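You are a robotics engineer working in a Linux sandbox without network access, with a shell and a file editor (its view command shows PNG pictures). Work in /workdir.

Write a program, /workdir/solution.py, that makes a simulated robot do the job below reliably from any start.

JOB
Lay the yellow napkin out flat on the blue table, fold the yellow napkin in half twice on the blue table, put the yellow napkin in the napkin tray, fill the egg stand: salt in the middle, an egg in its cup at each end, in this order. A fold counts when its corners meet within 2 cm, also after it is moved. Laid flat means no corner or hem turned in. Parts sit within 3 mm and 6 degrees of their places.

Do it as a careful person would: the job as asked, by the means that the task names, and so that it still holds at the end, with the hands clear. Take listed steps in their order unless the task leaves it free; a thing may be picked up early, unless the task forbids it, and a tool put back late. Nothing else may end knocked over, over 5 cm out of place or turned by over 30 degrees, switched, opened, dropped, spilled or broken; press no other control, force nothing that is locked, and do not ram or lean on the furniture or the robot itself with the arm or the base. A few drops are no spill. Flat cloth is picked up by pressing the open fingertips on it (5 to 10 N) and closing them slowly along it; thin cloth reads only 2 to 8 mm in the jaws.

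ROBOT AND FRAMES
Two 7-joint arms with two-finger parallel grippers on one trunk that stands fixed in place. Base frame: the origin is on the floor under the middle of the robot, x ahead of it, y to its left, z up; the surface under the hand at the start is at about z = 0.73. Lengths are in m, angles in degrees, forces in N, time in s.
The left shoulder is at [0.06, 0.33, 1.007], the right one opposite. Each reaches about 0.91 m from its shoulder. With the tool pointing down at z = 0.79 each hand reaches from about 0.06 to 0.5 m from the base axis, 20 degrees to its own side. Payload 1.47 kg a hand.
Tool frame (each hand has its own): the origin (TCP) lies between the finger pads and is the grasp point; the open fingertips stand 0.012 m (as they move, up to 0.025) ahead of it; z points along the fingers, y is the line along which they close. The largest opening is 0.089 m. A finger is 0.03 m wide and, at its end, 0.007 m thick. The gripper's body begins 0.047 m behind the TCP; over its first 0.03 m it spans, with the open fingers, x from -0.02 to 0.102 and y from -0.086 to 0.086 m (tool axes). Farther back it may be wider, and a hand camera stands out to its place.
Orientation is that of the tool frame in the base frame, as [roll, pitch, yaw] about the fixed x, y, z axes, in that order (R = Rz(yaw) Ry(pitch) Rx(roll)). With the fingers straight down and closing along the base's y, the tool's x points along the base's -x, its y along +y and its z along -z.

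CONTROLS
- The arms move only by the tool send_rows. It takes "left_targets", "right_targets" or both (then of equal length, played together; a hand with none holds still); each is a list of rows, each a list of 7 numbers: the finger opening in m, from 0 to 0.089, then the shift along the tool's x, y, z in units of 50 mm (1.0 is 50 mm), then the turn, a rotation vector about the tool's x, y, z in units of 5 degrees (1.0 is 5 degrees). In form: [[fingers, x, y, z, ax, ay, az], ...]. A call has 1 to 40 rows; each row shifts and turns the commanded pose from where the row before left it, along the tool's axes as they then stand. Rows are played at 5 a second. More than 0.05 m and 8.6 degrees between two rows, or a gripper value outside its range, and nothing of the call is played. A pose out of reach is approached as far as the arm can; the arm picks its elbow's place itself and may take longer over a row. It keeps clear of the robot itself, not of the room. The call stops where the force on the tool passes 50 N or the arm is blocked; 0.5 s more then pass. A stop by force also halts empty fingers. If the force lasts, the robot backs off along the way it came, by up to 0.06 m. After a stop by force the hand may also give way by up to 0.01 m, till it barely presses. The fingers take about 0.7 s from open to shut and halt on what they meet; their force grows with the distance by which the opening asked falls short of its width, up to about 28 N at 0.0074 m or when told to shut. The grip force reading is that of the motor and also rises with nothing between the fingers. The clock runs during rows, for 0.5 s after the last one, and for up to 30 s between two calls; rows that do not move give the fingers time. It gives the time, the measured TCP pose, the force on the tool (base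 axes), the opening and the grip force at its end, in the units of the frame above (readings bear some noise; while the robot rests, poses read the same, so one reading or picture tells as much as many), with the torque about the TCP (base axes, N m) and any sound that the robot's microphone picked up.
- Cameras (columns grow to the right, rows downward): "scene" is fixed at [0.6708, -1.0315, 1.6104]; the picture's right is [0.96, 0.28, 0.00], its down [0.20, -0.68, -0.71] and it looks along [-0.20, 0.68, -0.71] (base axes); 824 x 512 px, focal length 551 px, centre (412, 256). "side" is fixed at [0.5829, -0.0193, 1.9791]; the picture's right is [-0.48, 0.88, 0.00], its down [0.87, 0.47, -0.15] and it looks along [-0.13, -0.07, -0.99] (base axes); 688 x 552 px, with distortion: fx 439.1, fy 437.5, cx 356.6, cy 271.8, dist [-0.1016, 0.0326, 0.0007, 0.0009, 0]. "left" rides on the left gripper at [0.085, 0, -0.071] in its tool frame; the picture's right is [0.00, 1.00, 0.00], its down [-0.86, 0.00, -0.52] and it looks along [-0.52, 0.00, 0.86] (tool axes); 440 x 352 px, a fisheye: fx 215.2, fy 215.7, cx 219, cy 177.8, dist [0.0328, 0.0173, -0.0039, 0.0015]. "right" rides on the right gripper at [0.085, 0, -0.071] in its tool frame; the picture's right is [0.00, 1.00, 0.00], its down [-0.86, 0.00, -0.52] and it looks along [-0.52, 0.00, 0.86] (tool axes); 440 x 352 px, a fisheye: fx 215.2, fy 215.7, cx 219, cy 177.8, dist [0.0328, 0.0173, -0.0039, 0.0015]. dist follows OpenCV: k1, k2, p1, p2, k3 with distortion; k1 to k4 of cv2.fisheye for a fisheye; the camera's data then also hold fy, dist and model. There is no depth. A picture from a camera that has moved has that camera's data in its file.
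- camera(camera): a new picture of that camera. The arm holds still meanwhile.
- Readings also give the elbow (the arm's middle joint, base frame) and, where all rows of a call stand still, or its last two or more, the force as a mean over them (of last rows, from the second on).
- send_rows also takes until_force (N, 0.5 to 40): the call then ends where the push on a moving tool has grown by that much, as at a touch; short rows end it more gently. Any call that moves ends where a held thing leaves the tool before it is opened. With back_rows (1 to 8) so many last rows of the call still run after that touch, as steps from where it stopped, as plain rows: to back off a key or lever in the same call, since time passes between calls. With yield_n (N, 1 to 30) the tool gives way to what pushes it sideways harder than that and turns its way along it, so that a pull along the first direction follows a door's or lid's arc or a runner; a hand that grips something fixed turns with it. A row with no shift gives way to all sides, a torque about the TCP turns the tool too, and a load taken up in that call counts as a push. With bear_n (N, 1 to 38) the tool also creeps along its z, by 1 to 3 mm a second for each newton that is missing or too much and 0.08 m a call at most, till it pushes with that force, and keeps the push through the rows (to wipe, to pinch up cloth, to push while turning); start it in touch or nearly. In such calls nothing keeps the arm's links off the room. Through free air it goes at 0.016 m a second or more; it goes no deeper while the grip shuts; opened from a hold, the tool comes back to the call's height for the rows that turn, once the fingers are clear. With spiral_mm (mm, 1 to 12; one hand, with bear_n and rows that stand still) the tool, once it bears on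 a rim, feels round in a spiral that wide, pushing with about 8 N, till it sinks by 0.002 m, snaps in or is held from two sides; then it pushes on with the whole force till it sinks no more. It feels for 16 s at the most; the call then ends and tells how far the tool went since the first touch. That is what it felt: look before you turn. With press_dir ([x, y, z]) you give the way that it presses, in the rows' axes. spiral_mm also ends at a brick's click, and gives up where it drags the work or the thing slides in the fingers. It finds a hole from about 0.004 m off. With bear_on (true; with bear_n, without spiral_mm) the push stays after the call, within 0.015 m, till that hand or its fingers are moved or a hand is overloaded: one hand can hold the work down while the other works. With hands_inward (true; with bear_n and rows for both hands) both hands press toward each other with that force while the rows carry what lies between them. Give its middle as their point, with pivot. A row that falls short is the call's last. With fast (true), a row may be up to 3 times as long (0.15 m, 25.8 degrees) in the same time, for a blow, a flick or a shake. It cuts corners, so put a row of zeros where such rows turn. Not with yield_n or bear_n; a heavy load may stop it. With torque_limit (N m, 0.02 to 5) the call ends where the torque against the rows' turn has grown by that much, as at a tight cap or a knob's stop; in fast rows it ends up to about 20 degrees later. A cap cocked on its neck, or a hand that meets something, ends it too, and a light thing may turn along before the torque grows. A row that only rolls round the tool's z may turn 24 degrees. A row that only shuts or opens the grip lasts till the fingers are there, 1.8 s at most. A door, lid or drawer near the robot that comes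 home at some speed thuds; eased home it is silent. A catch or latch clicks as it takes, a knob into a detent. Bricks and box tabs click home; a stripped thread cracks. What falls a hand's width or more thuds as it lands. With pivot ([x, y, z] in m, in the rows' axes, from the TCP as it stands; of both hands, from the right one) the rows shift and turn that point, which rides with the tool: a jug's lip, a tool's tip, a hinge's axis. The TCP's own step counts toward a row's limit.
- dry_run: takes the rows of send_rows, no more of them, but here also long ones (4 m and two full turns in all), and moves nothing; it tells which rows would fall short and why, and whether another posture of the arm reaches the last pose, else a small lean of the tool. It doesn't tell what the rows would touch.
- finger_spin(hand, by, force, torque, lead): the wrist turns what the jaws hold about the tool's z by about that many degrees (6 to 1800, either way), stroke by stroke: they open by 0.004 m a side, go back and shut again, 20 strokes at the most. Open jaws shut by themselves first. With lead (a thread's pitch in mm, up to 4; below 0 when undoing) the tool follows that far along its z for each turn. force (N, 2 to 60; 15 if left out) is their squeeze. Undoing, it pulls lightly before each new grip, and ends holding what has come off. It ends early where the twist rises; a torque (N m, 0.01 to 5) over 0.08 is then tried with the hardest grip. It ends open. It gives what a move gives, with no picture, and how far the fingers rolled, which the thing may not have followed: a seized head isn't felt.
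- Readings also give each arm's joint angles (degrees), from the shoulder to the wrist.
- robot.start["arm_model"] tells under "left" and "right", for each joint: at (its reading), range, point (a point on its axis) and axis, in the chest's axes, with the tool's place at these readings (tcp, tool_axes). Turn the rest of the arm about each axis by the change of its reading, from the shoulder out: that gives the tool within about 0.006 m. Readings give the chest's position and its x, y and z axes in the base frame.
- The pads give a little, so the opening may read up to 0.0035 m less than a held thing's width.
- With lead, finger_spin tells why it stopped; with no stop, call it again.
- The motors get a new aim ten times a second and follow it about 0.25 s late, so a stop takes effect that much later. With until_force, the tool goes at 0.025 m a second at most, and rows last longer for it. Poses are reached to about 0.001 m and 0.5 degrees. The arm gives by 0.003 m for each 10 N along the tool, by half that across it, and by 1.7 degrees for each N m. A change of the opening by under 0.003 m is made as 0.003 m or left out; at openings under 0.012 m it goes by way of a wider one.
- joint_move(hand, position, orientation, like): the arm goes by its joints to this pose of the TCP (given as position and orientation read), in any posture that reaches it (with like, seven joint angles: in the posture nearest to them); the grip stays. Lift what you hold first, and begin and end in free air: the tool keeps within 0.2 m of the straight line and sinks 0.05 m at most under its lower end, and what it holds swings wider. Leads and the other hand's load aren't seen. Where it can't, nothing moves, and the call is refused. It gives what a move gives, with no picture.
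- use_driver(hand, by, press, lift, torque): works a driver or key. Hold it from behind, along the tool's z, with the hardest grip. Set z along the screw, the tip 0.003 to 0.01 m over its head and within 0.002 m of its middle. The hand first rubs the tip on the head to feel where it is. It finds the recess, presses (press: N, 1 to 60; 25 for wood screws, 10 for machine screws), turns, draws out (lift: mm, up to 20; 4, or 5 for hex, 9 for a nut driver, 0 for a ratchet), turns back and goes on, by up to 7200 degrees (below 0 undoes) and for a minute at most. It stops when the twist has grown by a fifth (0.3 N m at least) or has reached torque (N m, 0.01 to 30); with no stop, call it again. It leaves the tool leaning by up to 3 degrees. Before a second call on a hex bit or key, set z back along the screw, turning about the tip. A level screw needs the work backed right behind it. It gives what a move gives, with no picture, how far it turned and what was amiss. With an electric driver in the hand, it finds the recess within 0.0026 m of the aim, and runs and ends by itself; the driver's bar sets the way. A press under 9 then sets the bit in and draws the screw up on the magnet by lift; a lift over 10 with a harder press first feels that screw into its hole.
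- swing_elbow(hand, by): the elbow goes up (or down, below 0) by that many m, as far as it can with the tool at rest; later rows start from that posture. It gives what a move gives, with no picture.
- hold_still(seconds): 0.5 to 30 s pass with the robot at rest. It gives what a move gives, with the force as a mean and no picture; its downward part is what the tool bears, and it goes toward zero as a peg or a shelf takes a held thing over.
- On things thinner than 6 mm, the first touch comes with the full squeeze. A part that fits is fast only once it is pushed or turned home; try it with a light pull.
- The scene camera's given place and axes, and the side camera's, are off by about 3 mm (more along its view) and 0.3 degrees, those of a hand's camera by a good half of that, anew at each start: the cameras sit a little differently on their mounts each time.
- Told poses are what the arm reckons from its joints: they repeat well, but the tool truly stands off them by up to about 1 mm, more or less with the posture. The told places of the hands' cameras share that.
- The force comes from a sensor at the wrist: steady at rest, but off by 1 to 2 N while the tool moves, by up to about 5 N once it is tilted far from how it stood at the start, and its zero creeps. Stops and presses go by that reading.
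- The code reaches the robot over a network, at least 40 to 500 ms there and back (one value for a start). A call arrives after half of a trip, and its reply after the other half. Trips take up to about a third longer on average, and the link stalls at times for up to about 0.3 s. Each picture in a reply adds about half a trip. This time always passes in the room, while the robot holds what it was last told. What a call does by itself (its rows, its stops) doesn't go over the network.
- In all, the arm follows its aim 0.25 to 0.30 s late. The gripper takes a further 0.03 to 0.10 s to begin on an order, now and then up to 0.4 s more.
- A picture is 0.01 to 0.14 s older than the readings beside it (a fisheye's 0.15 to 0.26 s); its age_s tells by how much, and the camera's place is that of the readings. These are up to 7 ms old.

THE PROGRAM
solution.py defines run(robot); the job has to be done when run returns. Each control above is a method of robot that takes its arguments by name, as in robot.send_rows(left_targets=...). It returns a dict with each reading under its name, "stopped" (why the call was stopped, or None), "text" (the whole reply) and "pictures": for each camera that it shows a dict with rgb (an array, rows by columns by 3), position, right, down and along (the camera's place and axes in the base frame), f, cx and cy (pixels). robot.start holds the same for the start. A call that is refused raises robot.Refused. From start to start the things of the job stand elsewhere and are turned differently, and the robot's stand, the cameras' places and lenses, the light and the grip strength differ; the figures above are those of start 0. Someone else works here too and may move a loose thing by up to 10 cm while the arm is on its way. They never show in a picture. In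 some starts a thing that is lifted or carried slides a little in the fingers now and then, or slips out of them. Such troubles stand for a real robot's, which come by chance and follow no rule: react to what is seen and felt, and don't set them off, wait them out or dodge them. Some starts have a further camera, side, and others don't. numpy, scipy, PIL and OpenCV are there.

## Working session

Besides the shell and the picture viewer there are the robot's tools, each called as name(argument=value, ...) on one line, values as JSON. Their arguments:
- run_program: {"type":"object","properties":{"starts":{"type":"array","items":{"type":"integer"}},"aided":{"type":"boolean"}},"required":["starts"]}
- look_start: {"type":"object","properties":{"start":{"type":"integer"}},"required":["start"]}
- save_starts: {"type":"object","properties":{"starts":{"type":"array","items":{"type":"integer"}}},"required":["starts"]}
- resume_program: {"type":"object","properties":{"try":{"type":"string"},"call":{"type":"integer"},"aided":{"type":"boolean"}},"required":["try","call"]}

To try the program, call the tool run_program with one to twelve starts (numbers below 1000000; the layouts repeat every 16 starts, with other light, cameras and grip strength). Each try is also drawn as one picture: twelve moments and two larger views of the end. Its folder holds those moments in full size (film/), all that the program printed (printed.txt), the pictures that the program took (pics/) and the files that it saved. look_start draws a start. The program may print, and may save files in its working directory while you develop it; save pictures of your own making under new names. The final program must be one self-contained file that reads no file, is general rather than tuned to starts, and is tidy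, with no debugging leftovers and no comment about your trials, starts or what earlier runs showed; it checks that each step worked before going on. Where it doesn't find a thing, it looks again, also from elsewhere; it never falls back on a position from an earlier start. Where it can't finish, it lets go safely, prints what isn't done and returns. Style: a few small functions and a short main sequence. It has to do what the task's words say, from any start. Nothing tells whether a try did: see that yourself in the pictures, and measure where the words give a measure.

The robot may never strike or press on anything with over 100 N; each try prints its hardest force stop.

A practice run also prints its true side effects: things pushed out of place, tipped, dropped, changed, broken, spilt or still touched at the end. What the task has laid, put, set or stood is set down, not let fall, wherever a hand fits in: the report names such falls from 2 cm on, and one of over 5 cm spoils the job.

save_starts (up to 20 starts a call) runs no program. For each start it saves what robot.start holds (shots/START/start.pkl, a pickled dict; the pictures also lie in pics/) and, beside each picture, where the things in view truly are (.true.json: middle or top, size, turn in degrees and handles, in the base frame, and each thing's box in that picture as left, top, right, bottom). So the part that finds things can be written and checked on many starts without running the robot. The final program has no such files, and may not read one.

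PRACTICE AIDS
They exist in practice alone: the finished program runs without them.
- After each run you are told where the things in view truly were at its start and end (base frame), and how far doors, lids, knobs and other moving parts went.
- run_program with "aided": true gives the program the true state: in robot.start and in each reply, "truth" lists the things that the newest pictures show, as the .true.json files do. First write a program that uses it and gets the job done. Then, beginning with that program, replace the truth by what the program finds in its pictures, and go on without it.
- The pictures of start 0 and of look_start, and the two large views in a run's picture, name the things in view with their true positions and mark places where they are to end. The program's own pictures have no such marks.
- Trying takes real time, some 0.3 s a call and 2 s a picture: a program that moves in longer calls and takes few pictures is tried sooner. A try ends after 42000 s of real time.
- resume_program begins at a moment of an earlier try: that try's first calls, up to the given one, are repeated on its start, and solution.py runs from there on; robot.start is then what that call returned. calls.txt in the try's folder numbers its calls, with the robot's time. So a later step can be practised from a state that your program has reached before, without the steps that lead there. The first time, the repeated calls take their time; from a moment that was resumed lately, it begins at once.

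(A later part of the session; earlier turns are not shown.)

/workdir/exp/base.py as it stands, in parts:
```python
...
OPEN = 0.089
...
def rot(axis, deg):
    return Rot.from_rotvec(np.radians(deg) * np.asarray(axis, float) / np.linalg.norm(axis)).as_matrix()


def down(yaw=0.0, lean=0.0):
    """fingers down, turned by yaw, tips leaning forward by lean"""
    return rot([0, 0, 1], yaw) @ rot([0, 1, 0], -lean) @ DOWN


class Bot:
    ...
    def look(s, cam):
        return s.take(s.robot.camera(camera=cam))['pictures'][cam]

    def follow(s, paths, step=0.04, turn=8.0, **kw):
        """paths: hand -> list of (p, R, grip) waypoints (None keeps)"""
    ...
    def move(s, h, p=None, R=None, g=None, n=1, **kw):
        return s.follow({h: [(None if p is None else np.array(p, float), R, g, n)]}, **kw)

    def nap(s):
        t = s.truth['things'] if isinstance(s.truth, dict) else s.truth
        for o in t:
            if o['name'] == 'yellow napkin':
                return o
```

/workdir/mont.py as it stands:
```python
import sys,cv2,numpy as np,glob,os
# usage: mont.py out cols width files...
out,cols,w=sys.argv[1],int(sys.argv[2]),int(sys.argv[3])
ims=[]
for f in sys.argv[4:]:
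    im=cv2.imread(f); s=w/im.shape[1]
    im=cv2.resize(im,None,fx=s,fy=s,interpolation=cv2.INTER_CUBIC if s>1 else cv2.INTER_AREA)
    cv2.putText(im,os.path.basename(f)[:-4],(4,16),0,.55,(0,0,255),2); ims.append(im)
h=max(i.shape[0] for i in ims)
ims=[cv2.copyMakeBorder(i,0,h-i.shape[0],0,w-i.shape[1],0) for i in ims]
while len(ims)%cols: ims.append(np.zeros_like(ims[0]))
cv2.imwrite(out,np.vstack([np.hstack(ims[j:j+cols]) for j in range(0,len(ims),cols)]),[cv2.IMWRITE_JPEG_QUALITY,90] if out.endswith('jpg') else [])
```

View /workdir/v/m.jpg

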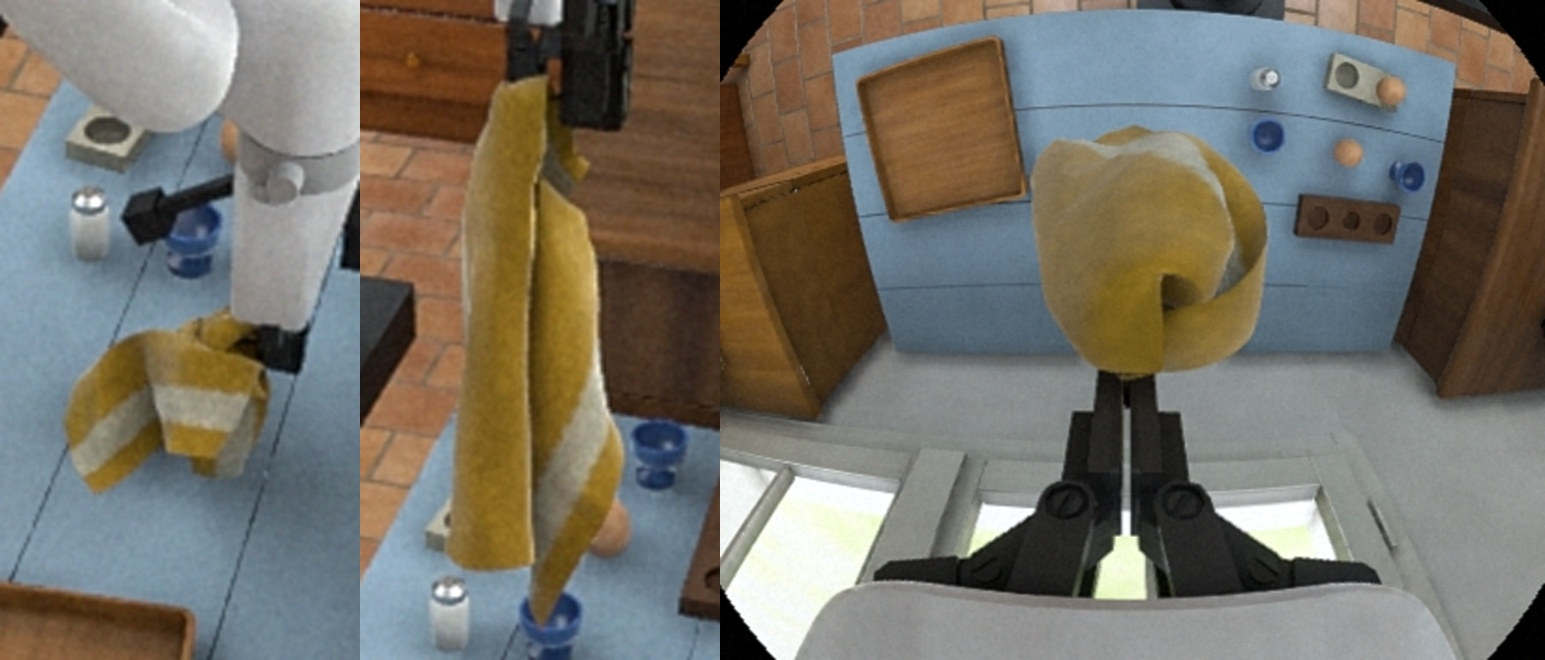

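```bash
cd /workdir
cat >> exp/base.py <<'E'


SHOULDER = {'left': np.array([0.06, 0.33, 1.007]), 'right': np.array([0.06, -0.33, 1.007])}


def stretch(h, p, R):
    v = np.asarray(p) - 0.247 * R[:, 2] - SHOULDER[h]
    a = v @ R[:, 2]
    return np.hypot(a, np.linalg.norm(v - a * R[:, 2]) - 0.076)


def aim(h, p, yaw=0.0, least=0):
    v = np.asarray(p) - SHOULDER[h]
    for lean in range(least, 91, 2):
        R = rot([v[1], -v[0], 0], lean) @ down(yaw)
        if stretch(h, p, R) < 0.62:
            break
    return R


def thing(b, name):
    t = b.truth['things'] if isinstance(b.truth, dict) else b.truth
    return [o for o in t if o['name'] == name]


def facing(p, target):
    """tool pose with the camera at p looking at target, upright"""
    a = np.asarray(target, float) - p
    a /= np.linalg.norm(a)
    r = np.cross([0, 0, 1.0], a); r /= np.linalg.norm(r)
    r = -r if False else r
    d = np.cross(a, r)
    C = np.array([[0, 1, 0], [-0.857, 0, -0.515], [-0.515, 0, 0.857]])
    R = np.array([r, d, a]).T @ C
    u, _, vt = np.linalg.svd(R); R = u @ vt
    return p - R @ [0.085, 0, -0.071], R
E
cat > exp/e2.py <<'E'

def show(b, tag):
    n = b.nap()
    oc = np.array(n['own_corners'])
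    print('##', tag, n['own_corners'], 'top', n['top_z'], 'open', n['lies_open'], 'sides', np.round(np.linalg.norm(oc - np.roll(oc, 1, 0), axis=1), 3))
    return oc


def run(robot):
    b = Bot(robot)
    n = b.nap(); oc = show(b, 'start')
    c = np.array(n['centre'])
    tx = [o for o in b.truth if o['name'] == 'blue table'][0]['top'] if not isinstance(b.truth, dict) else thing(b, 'blue table')[0]['top']
    xf = tx[0] - 0.281
    y = c[1]
    h = 'right'
    b.follow({'left': [(np.array([0.35, 0.3, 1.05]), None, None)], h: [(np.array([c[0], c[1], 0.86]), down(-10), 0.06), (np.array([c[0], c[1], n['top_z'] - 0.015]), None, None), (None, None, 0.0, 4)]}, step=0.05)
    p = np.array([xf + 0.1, y, 1.15])
    b.move(h, p, aim(h, p, -10), step=0.05)
    b.look('scene'); show(b, 'hung from the heap')
    low = min(q[2] for q in b.nap()['own_corners'])
    L = 1.15 - low
    p1 = np.array([xf + 0.1, y, 0.73 + L + 0.01]); p2 = np.array([xf + 0.1 + L * 0.9, y, 0.79])
    b.follow({h: [(p1, aim(h, p1, -10), None), (p2, aim(h, p2, -10), None), (None, None, 0.05, 3), (p2 + [0, 0, 0.06], None, None), (np.array([xf + 0.22, y, 0.98]), down(-10), OPEN)]}, step=0.04)
    b.look(h); oc = show(b, 'trailed')
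    k = np.argmin(oc[:, 0]); a = oc[k]
    q = np.array([a[0] + 0.012, a[1], 0.765])
    b.follow({h: [(q + [0, 0, 0.05], down(-5), 0.04), (q, None, None)]}, step=0.05)
    b.move(h, g=0.04, n=3, bear_n=6)
    b.move(h, g=0.0, n=6, bear_n=6)
    b.look(h)
    p = np.array([xf + 0.1, y, 1.26])
    lp, lR = facing(np.array([xf + 0.05, y + 0.33, 1.10]), [xf + 0.1, y, 1.0])
    b.follow({h: [(q + [0.05, 0, 0.1], None, None), (p, aim(h, p, -5), None)]}, step=0.04)
    b.look('scene'); oc = show(b, 'hung from corner')
    b.look(h)
    L = 1.26 - oc[:, 2].min()
    p1 = np.array([xf + 0.06, y, 0.73 + L + 0.01]); p2 = np.array([min(0.8, xf + 0.06 + L * 0.95), y, 0.78])
    b.follow({h: [(p1, aim(h, p1, -5), None), (p2, aim(h, p2, -5), None), (None, None, 0.05, 3), (p2 + [0, 0, 0.06], None, None), (np.array([xf + 0.25, y, 1.0]), down(-5), OPEN)]}, step=0.04)
    b.look(h); oc = show(b, 'kite')
E
cat exp/base.py exp/e2.py > solution.py
```

```text
(no output)
```

run_program(starts=[0,2,5,8,9,3], aided=true)

```text
start 0: the program ran to its end; ended at 54 s after 14 calls; force stops 0; side effects: none; picture: runs/003_start0/film.png
truly, at the start (base frame, m): yellow napkin middle [0.49, -0.239, 0.754], its own corners [[0.557, -0.243, 0.731], [0.499, -0.328, 0.733], [0.45, -0.306, 0.731], [0.51, -0.154, 0.731]], 19% lying open; blue table top [0.551, -0.215, 0.73], turned -90.0 degrees; tray top [0.43, -0.536, 0.736], turned -84.0 degrees; egg cup middle [0.474, 0.206, 0.753], turned -118.0 degrees; boiled egg middle [0.346, 0.148, 0.762], turned -98.0 degrees; egg cup middle [0.442, -0.053, 0.753], turned 177.0 degrees; boiled egg middle [0.454, 0.088, 0.758], turned -89.0 degrees; salt shaker middle [0.361, -0.059, 0.76], turned 162.0 degrees; pulp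 egg holder middle [0.341, 0.111, 0.74], turned -98.0 degrees; egg stand middle [0.565, 0.12, 0.74], turned -90.0 degrees; napkin tray middle [0.43, -0.536, 0.744], turned -84.0 degrees
truly, at the end (base frame, m): yellow napkin middle [0.524, -0.264, 0.741], its own corners [[0.737, -0.24, 0.731], [0.477, -0.169, 0.731], [0.437, -0.322, 0.731], [0.607, -0.27, 0.731]], 28% lying open; blue table top [0.551, -0.215, 0.73], turned -90.0 degrees; tray top [0.43, -0.536, 0.736], turned -84.0 degrees; egg cup middle [0.474, 0.206, 0.753], turned -118.0 degrees; boiled egg middle [0.346, 0.148, 0.762], turned -98.0 degrees; egg cup middle [0.442, -0.053, 0.753], turned 177.0 degrees; boiled egg middle [0.454, 0.088, 0.758], turned -89.0 degrees; salt shaker middle [0.361, -0.059, 0.76], turned 162.0 degrees; radio tuning knob middle [0.599, 0.531, 0.956], turned to 0.0 degrees (shut 0.0, open 270.0); pulp egg holder middle [0.341, 0.111, 0.74], turned -98.0 degrees; radio volume knob middle [0.599, 0.578, 0.956], turned to 0.0 degrees (shut 0.0, open 270.0); coaster drawer middle [0.46, 0.575, 0.775], slid to 0.0 (shut 0.0, open 0.328); napkin tray middle [0.43, -0.536, 0.744], turned -84.0 degrees; egg stand middle [0.565, 0.12, 0.74], turned -90.0 degrees
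truly, parts that move: radio tuning knob turns from 0 (shut) to 270 (open) degrees: 0 at the start, 0 to 0 on the way, 0 at the end; radio volume knob turns from 0 (shut) to 270 (open) degrees: 0 at the start, 0 to 0 on the way, 0 at the end; coaster drawer slides from 0 (shut) to 328 (open) mm: 0 at the start, 0 to 0 on the way, 0 at the end
## start [[0.557, -0.243, 0.731], [0.499, -0.328, 0.733], [0.45, -0.306, 0.731], [0.51, -0.154, 0.731]] top 0.807 open 0.19 sides [0.101 0.103 0.054 0.163]
t=22.9 rows=12 real=257.4 left p=[0.3497, 0.3001, 1.0499] err=[-0.3  0.1 -0.1] w=0.0888 F=[0.0, 0.1, 0.0] right p=[0.4903, -0.2387, 0.7923] err=[0.3 0.3 0.3] w=0.0048 F=[0.4, -0.5, 0.0]  []
t=25.4 rows=8 real=48.6 right p=[0.3696, -0.2396, 1.15] err=[-0.4 -0.6  0. ] w=0.0048 F=[0.2, -0.6, 0.3]  []
## hung from the heap [[0.363, -0.207, 0.944], [0.429, -0.272, 0.968], [0.314, -0.277, 1.054], [0.358, -0.208, 1.014]] top 1.154 open 0.15 sides [0.07  0.096 0.144 0.091]
t=32.2 rows=22 real=69.8 right p=[0.4896, -0.2382, 0.9792] err=[-0.4  0.8 -0.8] w=0.0888 F=[0.1, -0.4, 0.0]  []
## trailed [[0.42, -0.215, 0.731], [0.479, -0.287, 0.731], [0.453, -0.271, 0.744], [0.476, -0.175, 0.731]] top 0.794 open 0.19 sides [0.069 0.093 0.033 0.1  ]
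t=34.7 rows=5 real=6.5 right p=[0.4312, -0.2158, 0.7653] err=[-0.8 -0.8  0.3] w=0.0405 F=[-0.2, -0.3, 0.5]  []
t=36.4 rows=3 real=12.6 right p=[0.4317, -0.2152, 0.7572] err=[ 0.5  0.6 -8.1] w=0.0405 F=[0.1, -0.1, 0.2]  []
t=39.5 rows=6 real=27.2 right p=[0.4325, -0.2152, 0.7564] err=[ 0.8  0.  -0.8] w=0.0015 F=[0.1, -1.4, 4.9]  []
t=43.9 rows=14 real=29.5 right p=[0.3694, -0.2409, 1.2579] err=[-0.6 -1.9 -2.1] w=0.0015 F=[0.4, -0.1, -0.5]  []
## hung from corner [[0.367, -0.236, 1.231], [0.379, -0.207, 0.916], [0.417, -0.349, 0.865], [0.368, -0.2, 0.955]] top 1.244 open 0.1 sides [0.278 0.317 0.156 0.181]
t=52.9 rows=29 real=42.5 right p=[0.5191, -0.2382, 1.0001] err=[-0.9  0.8  0.1] w=0.0888 F=[0.4, -0.4, -0.4]  []
## kite [[0.737, -0.24, 0.731], [0.477, -0.169, 0.731], [0.437, -0.322, 0.731], [0.607, -0.27, 0.731]] top 0.774 open 0.28 sides [0.133 0.27  0.158 0.178]

start 2: the program ran to its end; ended at 44 s after 14 calls; force stops 0; side effects: none; picture: runs/003_start2/film.png
truly, at the start (base frame, m): yellow napkin middle [0.553, -0.116, 0.75], its own corners [[0.618, -0.109, 0.731], [0.605, -0.201, 0.731], [0.535, -0.185, 0.731], [0.562, -0.022, 0.731]], 18% lying open; blue table top [0.601, -0.115, 0.73], turned -90.0 degrees; tray top [0.604, -0.388, 0.736], turned -91.0 degrees; egg cup middle [0.508, 0.334, 0.753], turned 92.0 degrees; boiled egg middle [0.319, 0.29, 0.758], turned 144.0 degrees; egg cup middle [0.511, 0.165, 0.753], turned 174.0 degrees; boiled egg middle [0.382, -0.007, 0.758], turned -58.0 degrees; salt shaker middle [0.348, 0.071, 0.76], turned -87.0 degrees; pulp egg holder middle [0.4, 0.22, 0.74], turned -90.0 degrees; egg stand middle [0.615, 0.22, 0.74], turned -90.0 degrees; napkin tray middle [0.604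, -0.388, 0.744], turned -91.0 degrees; radio tuning knob middle [0.649, 0.631, 0.956], turned to 0.0 degrees (shut 0.0, open 270.0)
truly, at the end (base frame, m): yellow napkin middle [0.624, -0.106, 0.738], its own corners [[0.579, -0.095, 0.732], [0.414, -0.122, 0.731], [0.534, -0.044, 0.749], [0.793, -0.133, 0.748]], 41% lying open; blue table top [0.601, -0.115, 0.73], turned -90.0 degrees; tray top [0.604, -0.388, 0.736], turned -91.0 degrees; egg cup middle [0.508, 0.334, 0.753], turned 92.0 degrees; boiled egg middle [0.319, 0.29, 0.758], turned 144.0 degrees; egg cup middle [0.511, 0.165, 0.753], turned 174.0 degrees; boiled egg middle [0.382, -0.007, 0.758], turned -58.0 degrees; salt shaker middle [0.348, 0.071, 0.76], turned -87.0 degrees; pulp egg holder middle [0.4, 0.22, 0.74], turned -90.0 degrees; napkin tray middle [0.604, -0.388, 0.744], turned -91.0 degrees; egg stand middle [0.615, 0.22, 0.74], turned -90.0 degrees
truly, parts that move: radio tuning knob turns from 0 (shut) to 270 (open) degrees: 0 at the start, 0 to 0 on the way, 0 at the end
## start [[0.618, -0.109, 0.731], [0.605, -0.201, 0.731], [0.535, -0.185, 0.731], [0.562, -0.022, 0.731]] top 0.802 open 0.18 sides [0.103 0.093 0.072 0.165]
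t=18.1 rows=11 real=198.4 left p=[0.3498, 0.3004, 1.0499] err=[-0.2  0.4 -0.1] w=0.0888 F=[0.1, -0.2, 0.0] right p=[0.5531, -0.1161, 0.7865] err=[ 0.1 -0.1 -0.5] w=0.0044 F=[0.0, -0.5, 0.1]  []
t=20.4 rows=8 real=42.0 right p=[0.4196, -0.1157, 1.1496] err=[-0.4  0.3 -0.4] w=0.0039 F=[-0.7, -0.2, -0.4]  []
## hung from the heap [[0.485, -0.085, 0.978], [0.497, -0.159, 0.971], [0.401, -0.145, 1.05], [0.431, -0.117, 0.99]] top 1.167 open 0.13 sides [0.064 0.075 0.125 0.073]
t=26.1 rows=21 real=76.2 right p=[0.5393, -0.1167, 0.9801] err=[-0.7 -0.7  0.1] w=0.0888 F=[-0.5, -0.2, 0.0]  []
## trailed [[0.498, -0.073, 0.731], [0.541, -0.156, 0.73], [0.501, -0.159, 0.737], [0.457, -0.101, 0.731]] top 0.81 open 0.15 sides [0.05  0.093 0.041 0.073]
t=28.0 rows=5 real=6.7 right p=[0.469, -0.1006, 0.7651] err=[-0.   0.4  0.1] w=0.0405 F=[0.2, -0.2, 0.1]  []
t=29.3 rows=3 real=11.1 right p=[0.4694, -0.1005, 0.7579] err=[ 0.4  0.1 -7.2] w=0.0405 F=[-0.2, -0.2, 0.4]  []
t=32.2 rows=6 real=28.5 right p=[0.4701, -0.0999, 0.7559] err=[ 0.7  0.6 -2. ] w=0.0016 F=[-0.6, 0.2, 6.5]  []
t=36.1 rows=14 real=34.2 right p=[0.4216, -0.1148, 1.2579] err=[ 1.6  1.2 -2.1] w=0.0016 F=[0.3, -0.1, 0.1]  []
## hung from corner [[0.473, -0.107, 0.957], [0.493, -0.152, 0.828], [0.456, -0.078, 0.934], [0.415, -0.12, 1.23]] top 1.243 open 0.13 sides [0.279 0.138 0.134 0.302]
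t=43.9 rows=30 real=48.9 right p=[0.5692, -0.1147, 1.0006] err=[-0.8  1.3  0.6] w=0.0888 F=[-0.1, -0.2, 0.4]  []
## kite [[0.579, -0.095, 0.732], [0.414, -0.122, 0.731], [0.534, -0.044, 0.749], [0.793, -0.133, 0.748]] top 0.764 open 0.41 sides [0.218 0.167 0.144 0.274]

start 5: the program ran to its end; ended at 49 s after 14 calls; force stops 0; side effects: none; picture: runs/003_start5/film.png
truly, at the start (base frame, m): yellow napkin middle [0.441, -0.096, 0.751], its own corners [[0.516, -0.093, 0.731], [0.486, -0.186, 0.731], [0.426, -0.164, 0.731], [0.433, 0.031, 0.731]], 21% lying open; blue table top [0.551, -0.115, 0.73], turned -90.0 degrees; tray top [0.452, -0.367, 0.736], turned -117.0 degrees; egg cup middle [0.428, 0.334, 0.753], turned -98.0 degrees; boiled egg middle [0.327, 0.326, 0.758], turned 25.0 degrees; egg cup middle [0.352, 0.102, 0.753], turned 173.0 degrees; boiled egg middle [0.328, 0.242, 0.75], turned -71.0 degrees; salt shaker middle [0.49, 0.053, 0.76], turned 147.0 degrees; pulp egg holder middle [0.419, 0.221, 0.74], turned -97.0 degrees; egg stand middle [0.565, 0.22, 0.74], turned -90.0 degrees; napkin tray middle [0.452, -0.367, 0.744], turned -117.0 degrees
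truly, at the end (base frame, m): yellow napkin middle [0.513, -0.107, 0.739], its own corners [[0.745, -0.094, 0.741], [0.441, -0.021, 0.78], [0.399, -0.099, 0.731], [0.455, -0.01, 0.737]], 39% lying open; blue table top [0.551, -0.115, 0.73], turned -90.0 degrees; tray top [0.452, -0.367, 0.736], turned -117.0 degrees; egg cup middle [0.428, 0.334, 0.753], turned -98.0 degrees; boiled egg middle [0.327, 0.326, 0.758], turned 25.0 degrees; egg cup middle [0.352, 0.102, 0.753], turned 173.0 degrees; boiled egg middle [0.328, 0.242, 0.75], turned -71.0 degrees; salt shaker middle [0.49, 0.053, 0.76], turned 147.0 degrees; pulp egg holder middle [0.419, 0.221, 0.74], turned -97.0 degrees; napkin tray middle [0.452, -0.367, 0.744], turned -117.0 degrees; egg stand middle [0.565, 0.22, 0.74], turned -90.0 degrees; radio tuning knob middle [0.599, 0.631, 0.956], turned to 0.0 degrees (shut 0.0, open 270.0)
truly, parts that move: radio tuning knob turns from 0 (shut) to 270 (open) degrees: 0 at the start, 0 to 0 on the way, 0 at the end
## start [[0.516, -0.093, 0.731], [0.486, -0.186, 0.731], [0.426, -0.164, 0.731], [0.433, 0.031, 0.731]] top 0.802 open 0.21 sides [0.149 0.098 0.064 0.195]
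t=18.1 rows=10 real=195.9 left p=[0.3505, 0.2994, 1.0502] err=[ 0.5 -0.6  0.2] w=0.0888 F=[0.1, 0.1, 0.1] right p=[0.4409, -0.0963, 0.7874] err=[-0.1 -0.3  0.4] w=0.0029 F=[0.1, -0.4, 0.0]  []
t=20.4 rows=8 real=37.6 right p=[0.3695, -0.0949, 1.1489] err=[-0.5  1.1 -1.1] w=0.0029 F=[0.3, 0.3, -0.4]  []
## hung from the heap [[0.372, -0.066, 0.95], [0.432, -0.145, 0.95], [0.347, -0.106, 1.034], [0.355, -0.075, 0.996]] top 1.153 open 0.14 sides [0.05  0.099 0.126 0.05 ]
t=26.3 rows=21 real=67.7 right p=[0.4894, -0.0956, 0.9808] err=[-0.6  0.4  0.8] w=0.0888 F=[0.3, -0.8, 0.0]  []
## trailed [[0.412, -0.111, 0.747], [0.472, -0.118, 0.731], [0.443, -0.14, 0.734], [0.451, -0.074, 0.742]] top 0.799 open 0.16 sides [0.054 0.062 0.037 0.067]
t=28.4 rows=5 real=9.0 right p=[0.4241, -0.1107, 0.7647] err=[ 0.1  0.3 -0.3] w=0.0396 F=[-0.1, -0.1, -0.1]  []
t=29.6 rows=3 real=10.3 right p=[0.4245, -0.1104, 0.758] err=[ 0.4  0.3 -6.7] w=0.0396 F=[-0.1, -0.7, 0.0]  []
t=37.2 rows=6 real=73.0 right p=[0.4258, -0.1096, 0.7567] err=[ 1.3  0.8 -1.3] w=0.0092 F=[-0.3, 0.4, 5.3]  []
t=41.0 rows=14 real=31.4 right p=[0.3706, -0.095, 1.2559] err=[ 0.6  1.  -4.1] w=0.0088 F=[0.3, -0.3, -0.6]  []
## hung from corner [[0.365, -0.092, 1.253], [0.315, -0.102, 0.933], [0.445, -0.124, 0.854], [0.313, -0.1, 0.933]] top 1.253 open 0.1 sides [0.324 0.324 0.154 0.156]
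t=48.6 rows=29 real=37.1 right p=[0.521, -0.0954, 1.0013] err=[1.  0.6 1.3] w=0.0888 F=[0.2, 0.0, 0.3]  []
## kite [[0.745, -0.094, 0.741], [0.441, -0.021, 0.78], [0.399, -0.099, 0.731], [0.455, -0.01, 0.737]] top 0.782 open 0.39 sides [0.302 0.315 0.101 0.105]

start 8: the program ran to its end; ended at 40 s after 14 calls; force stops 0; side effects: none; picture: runs/003_start8/film.png
truly, at the start (base frame, m): yellow napkin middle [0.485, -0.098, 0.751], its own corners [[0.549, -0.125, 0.731], [0.49, -0.2, 0.731], [0.411, -0.128, 0.733], [0.476, 0.02, 0.731]], 19% lying open; blue table top [0.551, -0.065, 0.73], turned -90.0 degrees; tray top [0.56, -0.363, 0.736], turned -90.0 degrees; egg cup middle [0.475, 0.34, 0.753], turned 97.0 degrees; boiled egg middle [0.402, 0.391, 0.758], turned -10.0 degrees; egg cup middle [0.381, 0.051, 0.753], turned 180.0 degrees; boiled egg middle [0.289, 0.247, 0.758], turned -165.0 degrees; salt shaker middle [0.434, 0.254, 0.76], turned -173.0 degrees; pulp egg holder middle [0.35, 0.27, 0.74], turned -90.0 degrees; egg stand middle [0.565, 0.27, 0.74], turned -90.0 degrees; napkin tray middle [0.56, -0.363, 0.744], turned -90.0 degrees; radio tuning knob middle [0.599, 0.681, 0.956], turned to 0.0 degrees (shut 0.0, open 270.0)
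truly, at the end (base frame, m): yellow napkin middle [0.598, -0.098, 0.741], its own corners [[0.753, -0.072, 0.767], [0.555, -0.135, 0.731], [0.392, -0.066, 0.731], [0.531, -0.158, 0.736]], 31% lying open; blue table top [0.551, -0.065, 0.73], turned -90.0 degrees; tray top [0.56, -0.363, 0.736], turned -90.0 degrees; egg cup middle [0.475, 0.34, 0.753], turned 97.0 degrees; boiled egg middle [0.402, 0.391, 0.758], turned -10.0 degrees; egg cup middle [0.381, 0.051, 0.753], turned 180.0 degrees; boiled egg middle [0.289, 0.247, 0.758], turned -165.0 degrees; salt shaker middle [0.434, 0.254, 0.76], turned -173.0 degrees; pulp egg holder middle [0.35, 0.27, 0.74], turned -90.0 degrees; napkin tray middle [0.56, -0.363, 0.744], turned -90.0 degrees; egg stand middle [0.565, 0.27, 0.74], turned -90.0 degrees
truly, parts that move: radio tuning knob turns from 0 (shut) to 270 (open) degrees: 0 at the start, 0 to 0 on the way, 0 at the end
## start [[0.549, -0.125, 0.731], [0.49, -0.2, 0.731], [0.411, -0.128, 0.733], [0.476, 0.02, 0.731]] top 0.805 open 0.19 sides [0.162 0.095 0.107 0.162]
t=13.5 rows=10 real=122.0 left p=[0.3498, 0.2999, 1.0503] err=[-0.2 -0.1  0.3] w=0.0887 F=[0.1, 0.0, 0.2] right p=[0.4851, -0.0985, 0.7902] err=[ 0.1 -0.5  0.2] w=0.0071 F=[-0.3, 0.1, 0.1]  []
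t=15.7 rows=8 real=29.0 right p=[0.3695, -0.0983, 1.1493] err=[-0.5 -0.3 -0.7] w=0.0071 F=[0.0, 0.3, -0.4]  []
## hung from the heap [[0.383, -0.133, 0.846], [0.36, -0.137, 0.926], [0.336, -0.107, 1.03], [0.307, -0.085, 0.912]] top 1.153 open 0.11 sides [0.112 0.083 0.111 0.123]
t=22.0 rows=24 real=58.9 right p=[0.4888, -0.0966, 0.9807] err=[-1.2  1.4  0.7] w=0.0883 F=[0.4, 0.1, 0.1]  []
## trailed [[0.406, -0.144, 0.731], [0.492, -0.185, 0.754], [0.548, -0.111, 0.761], [0.446, -0.053, 0.731]] top 0.787 open 0.3 sides [0.099 0.098 0.093 0.121]
t=23.7 rows=5 real=7.5 right p=[0.4184, -0.1437, 0.7649] err=[ 0.4  0.3 -0.1] w=0.0397 F=[-0.4, 0.2, 0.3]  []
t=24.9 rows=3 real=10.9 right p=[0.4182, -0.1432, 0.7583] err=[-0.2  0.5 -6.6] w=0.0397 F=[0.0, -0.2, 0.2]  []
t=28.4 rows=6 real=40.5 right p=[0.4198, -0.1427, 0.7562] err=[ 1.6  0.5 -2.1] w=0.0019 F=[0.9, -0.5, 4.2]  []
t=32.0 rows=14 real=48.1 right p=[0.3722, -0.0976, 1.2575] err=[ 2.2  0.4 -2.5] w=0.0019 F=[0.1, -0.2, -1.0]  []
## hung from corner [[0.359, -0.097, 1.243], [0.415, -0.126, 0.93], [0.415, -0.075, 0.818], [0.364, -0.142, 0.978]] top 1.247 open 0.08 sides [0.269 0.319 0.123 0.181]
t=39.8 rows=31 real=63.6 right p=[0.5205, -0.0983, 1.0001] err=[ 0.5 -0.3  0.1] w=0.0887 F=[-0.1, -0.1, 0.4]  []
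## kite [[0.753, -0.072, 0.767], [0.555, -0.135, 0.731], [0.392, -0.066, 0.731], [0.531, -0.158, 0.736]] top 0.767 open 0.31 sides [0.24  0.211 0.177 0.167]

start 9: the program ran to its end; ended at 46 s after 15 calls; force stops 0; side effects: none; picture: runs/003_start9/film.png
truly, at the start (base frame, m): yellow napkin middle [0.486, -0.138, 0.75], its own corners [[0.554, -0.137, 0.731], [0.532, -0.216, 0.733], [0.44, -0.202, 0.731], [0.505, -0.026, 0.731]], 22% lying open; blue table top [0.601, -0.115, 0.73], turned -90.0 degrees; tray top [0.574, -0.366, 0.736], turned -89.0 degrees; egg cup middle [0.488, 0.297, 0.753], turned 72.0 degrees; boiled egg middle [0.393, 0.354, 0.758], turned -148.0 degrees; egg cup middle [0.494, 0.21, 0.753], turned -99.0 degrees; boiled egg middle [0.383, 0.188, 0.762], turned -90.0 degrees; salt shaker middle [0.476, 0.026, 0.76], turned 126.0 degrees; pulp egg holder middle [0.383, 0.225, 0.74], turned -90.0 degrees; egg stand middle [0.615, 0.22, 0.74], turned -90.0 degrees; napkin tray middle [0.574, -0.366, 0.744], turned -89.0 degrees; radio tuning knob middle [0.649, 0.631, 0.956], turned to 0.0 degrees (shut 0.0, open 270.0)
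truly, at the end (base frame, m): yellow napkin middle [0.558, -0.136, 0.747], its own corners [[0.465, -0.108, 0.731], [0.511, -0.183, 0.732], [0.475, -0.116, 0.732], [0.547, -0.076, 0.731]], 18% lying open; blue table top [0.601, -0.115, 0.73], turned -90.0 degrees; tray top [0.574, -0.366, 0.736], turned -89.0 degrees; egg cup middle [0.488, 0.297, 0.753], turned 72.0 degrees; boiled egg middle [0.393, 0.354, 0.758], turned -148.0 degrees; egg cup middle [0.494, 0.21, 0.753], turned -99.0 degrees; boiled egg middle [0.383, 0.188, 0.762], turned -90.0 degrees; salt shaker middle [0.476, 0.026, 0.76], turned 126.0 degrees; pulp egg holder middle [0.383, 0.225, 0.74], turned -90.0 degrees; napkin tray middle [0.574, -0.366, 0.744], turned -89.0 degrees; egg stand middle [0.615, 0.22, 0.74], turned -90.0 degrees
truly, parts that move: radio tuning knob turns from 0 (shut) to 270 (open) degrees: 0 at the start, 0 to 0 on the way, 0 at the end
## start [[0.554, -0.137, 0.731], [0.532, -0.216, 0.733], [0.44, -0.202, 0.731], [0.505, -0.026, 0.731]] top 0.803 open 0.22 sides [0.121 0.082 0.093 0.188]
t=13.5 rows=10 real=138.6 left p=[0.3499, 0.2998, 1.0494] err=[-0.1 -0.2 -0.6] w=0.0888 F=[0.1, -0.1, -0.1] right p=[0.4862, -0.138, 0.7884] err=[0.2 0.  0.4] w=0.0041 F=[-0.2, 0.3, 0.6]  []
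t=15.8 rows=8 real=40.5 right p=[0.4194, -0.1369, 1.1497] err=[-0.6  1.1 -0.3] w=0.0037 F=[0.3, 0.3, -0.1]  []
## hung from the heap [[0.41, -0.094, 0.984], [0.47, -0.162, 0.978], [0.359, -0.136, 1.037], [0.423, -0.098, 1.016]] top 1.151 open 0.12 sides [0.035 0.091 0.128 0.077]
t=21.4 rows=20 real=72.6 right p=[0.5394, -0.1372, 0.9802] err=[-0.6  0.8  0.2] w=0.0888 F=[-0.5, 0.3, -0.3]  []
## trailed [[0.463, -0.112, 0.731], [0.513, -0.187, 0.732], [0.474, -0.131, 0.735], [0.547, -0.085, 0.731]] top 0.794 open 0.17 sides [0.088 0.09  0.068 0.086]
t=23.3 rows=5 real=8.2 right p=[0.4759, -0.1112, 0.7651] err=[0.9 0.8 0.1] w=0.0403 F=[-0.1, 0.1, 0.3]  []
t=24.6 rows=3 real=18.7 right p=[0.4764, -0.1115, 0.7579] err=[ 0.5 -0.3 -7.2] w=0.0403 F=[-0.4, 0.0, 0.3]  []
t=32.3 rows=6 real=79.8 right p=[0.4773, -0.1109, 0.757] err=[ 0.9  0.6 -0.9] w=0.0067 F=[-0.7, -0.1, 6.9]  []
t=33.8 rows=14 real=11.4 right p=[0.5164, -0.1131, 0.8451] err=[  96.4   24.9 -414.9] w=0.0 F=[-0.3, -0.2, 0.1] stopped in row 3 (right hand): the held thing left the tool; the commanded pose is now the measured one []
## hung from corner [[0.465, -0.108, 0.731], [0.511, -0.183, 0.732], [0.475, -0.116, 0.732], [0.547, -0.076, 0.731]] top 0.792 open 0.18 sides [0.088 0.088 0.076 0.082]
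t=44.4 rows=40 real=27.6 right p=[0.6277, -0.1383, 0.9584] err=[ 57.7  -0.3 -41.6] w=0.0795 F=[-0.2, -0.2, 0.3]  []
t=45.6 rows=2 real=3.5 right p=[0.5702, -0.1383, 0.9986] err=[ 0.2 -0.3 -1.4] w=0.0884 F=[0.4, 0.2, 0.4]  []
## kite [[0.465, -0.108, 0.731], [0.511, -0.183, 0.732], [0.475, -0.116, 0.732], [0.547, -0.076, 0.731]] top 0.792 open 0.18 sides [0.088 0.088 0.076 0.082]

start 3: the program ran to its end; ended at 50 s after 14 calls; force stops 0; side effects: none; picture: runs/003_start3/film.png
truly, at the start (base frame, m): yellow napkin middle [0.527, -0.235, 0.749], its own corners [[0.6, -0.24, 0.731], [0.586, -0.324, 0.734], [0.511, -0.295, 0.731], [0.529, -0.136, 0.731]], 23% lying open; blue table top [0.601, -0.215, 0.73], turned -90.0 degrees; tray top [0.605, -0.518, 0.736], turned -95.0 degrees; egg cup middle [0.522, 0.104, 0.753], turned -3.0 degrees; boiled egg middle [0.345, 0.152, 0.758], turned 54.0 degrees; egg cup middle [0.594, -0.033, 0.753], turned 9.0 degrees; boiled egg middle [0.422, -0.063, 0.758], turned -116.0 degrees; salt shaker middle [0.435, 0.258, 0.76], turned 151.0 degrees; pulp egg holder middle [0.4, 0.12, 0.74], turned -90.0 degrees; egg stand middle [0.615, 0.12, 0.74], turned -90.0 degrees
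truly, at the end (base frame, m): yellow napkin middle [0.518, -0.248, 0.743], its own corners [[0.704, -0.228, 0.764], [0.42, -0.211, 0.742], [0.463, -0.207, 0.762], [0.454, -0.144, 0.733]], 30% lying open; blue table top [0.601, -0.215, 0.73], turned -90.0 degrees; tray top [0.605, -0.518, 0.736], turned -95.0 degrees; egg cup middle [0.522, 0.104, 0.753], turned -3.0 degrees; boiled egg middle [0.345, 0.152, 0.758], turned 54.0 degrees; egg cup middle [0.594, -0.033, 0.753], turned 9.0 degrees; boiled egg middle [0.422, -0.063, 0.758], turned -116.0 degrees; salt shaker middle [0.435, 0.258, 0.76], turned 151.0 degrees; pulp egg holder middle [0.4, 0.12, 0.74], turned -90.0 degrees; napkin tray middle [0.605, -0.518, 0.744], turned -95.0 degrees; radio tuning knob middle [0.649, 0.531, 0.956], turned to 0.0 degrees (shut 0.0, open 270.0); radio volume knob middle [0.649, 0.578, 0.956], turned to 0.0 degrees (shut 0.0, open 270.0); coaster drawer middle [0.51, 0.575, 0.775], slid to 0.0 (shut 0.0, open 0.328); egg stand middle [0.615, 0.12, 0.74], turned -90.0 degrees
truly, parts that move: radio tuning knob turns from 0 (shut) to 270 (open) degrees: 0 at the start, 0 to 0 on the way, 0 at the end; radio volume knob turns from 0 (shut) to 270 (open) degrees: 0 at the start, 0 to 0 on the way, 0 at the end; coaster drawer slides from 0 (shut) to 328 (open) mm: 0 at the start, 0 to 0 on the way, 0 at the end
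## start [[0.6, -0.24, 0.731], [0.586, -0.324, 0.734], [0.511, -0.295, 0.731], [0.529, -0.136, 0.731]] top 0.802 open 0.23 sides [0.126 0.085 0.08  0.16 ]
t=22.5 rows=11 real=264.5 left p=[0.3499, 0.3001, 1.0502] err=[-0.1  0.1  0.2] w=0.0887 F=[-0.2, -0.1, 0.1] right p=[0.5266, -0.2347, 0.7874] err=[-0.4  0.3  0.4] w=0.004 F=[0.1, 0.0, 0.2]  []
t=24.8 rows=8 real=39.7 right p=[0.4197, -0.2357, 1.1494] err=[-0.3 -0.7 -0.6] w=0.004 F=[0.2, -0.1, 0.0]  []
## hung from the heap [[0.418, -0.214, 0.944], [0.488, -0.277, 0.956], [0.384, -0.264, 1.026], [0.416, -0.191, 1.003]] top 1.148 open 0.15 sides [0.063 0.095 0.126 0.083]
t=31.5 rows=22 real=65.0 right p=[0.5389, -0.2363, 0.9794] err=[-1.1 -1.3 -0.6] w=0.0887 F=[0.1, 0.2, 0.1]  []
## trailed [[0.461, -0.224, 0.751], [0.608, -0.263, 0.731], [0.509, -0.279, 0.731], [0.511, -0.184, 0.733]] top 0.794 open 0.16 sides [0.067 0.153 0.1   0.095]
t=33.4 rows=5 real=5.7 right p=[0.4729, -0.2246, 0.7644] err=[-0.1 -0.6 -0.6] w=0.0395 F=[-0.3, 0.7, -0.1]  []
t=34.7 rows=3 real=9.5 right p=[0.4741, -0.2249, 0.7566] err=[ 1.2 -0.3 -7.8] w=0.0395 F=[0.0, 0.1, 0.0]  []
t=37.7 rows=6 real=31.2 right p=[0.475, -0.2248, 0.7558] err=[ 0.9  0.1 -0.8] w=0.0025 F=[0.2, -1.0, 5.9]  []
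t=41.4 rows=14 real=34.1 right p=[0.422, -0.2338, 1.2577] err=[ 2.   1.2 -2.3] w=0.0025 F=[0.1, 0.2, -0.3]  []
## hung from corner [[0.414, -0.232, 1.239], [0.384, -0.224, 0.946], [0.394, -0.204, 0.976], [0.494, -0.138, 0.98]] top 1.248 open 0.11 sides [0.287 0.295 0.037 0.12 ]
t=49.5 rows=27 real=42.2 right p=[0.5701, -0.234, 1.0008] err=[0.1 1.  0.8] w=0.0887 F=[0.1, -0.1, -0.1]  []
## kite [[0.704, -0.228, 0.764], [0.42, -0.211, 0.742], [0.463, -0.207, 0.762], [0.454, -0.144, 0.733]] top 0.773 open 0.3 sides [0.266 0.285 0.048 0.07 ]
```

```bash
cd /workdir; ls runs
```

```text
002_start0
003_start0
003_start2
003_start3
003_start5
003_start8
003_start9
```

```bash
cd /workdir; cat runs/003_start0/calls.txt | tr '\n' ';'; ls runs/003_start0/pics/*.png runs/003_start0/film | tr '\n' ' '; F=""; for s in 0 2 5 8 3; do F="$F $(ls runs/003_start$s/pics/*_right.png | sed -n '2p;4p;5p')"; done; python3 mont.py v/m.jpg 3 440 $F
```

```text
1 22.9 s send_rows;2 25.4 s send_rows;3 25.9 s camera;4 32.2 s send_rows;5 32.6 s camera;6 34.7 s send_rows;7 36.4 s send_rows;8 39.5 s send_rows;9 40.0 s camera;10 43.9 s send_rows;11 44.3 s camera;12 45.1 s camera;13 52.9 s send_rows;14 53.3 s camera;runs/003_start0/pics/000_left.png runs/003_start0/pics/000_right.png runs/003_start0/pics/000_scene.png runs/003_start0/pics/000_side.png runs/003_start0/pics/004_scene.png runs/003_start0/pics/007_right.png runs/003_start0/pics/012_right.png runs/003_start0/pics/014_scene.png runs/003_start0/pics/015_right.png runs/003_start0/pics/018_right.png  runs/003_start0/film: 00_0s.png 01_23s.png 02_23s.png 03_26s.png 04_32s.png 05_32s.png 06_40s.png 07_40s.png 08_44s.png 09_53s.png 10_53s.png 11_54s.png 
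```

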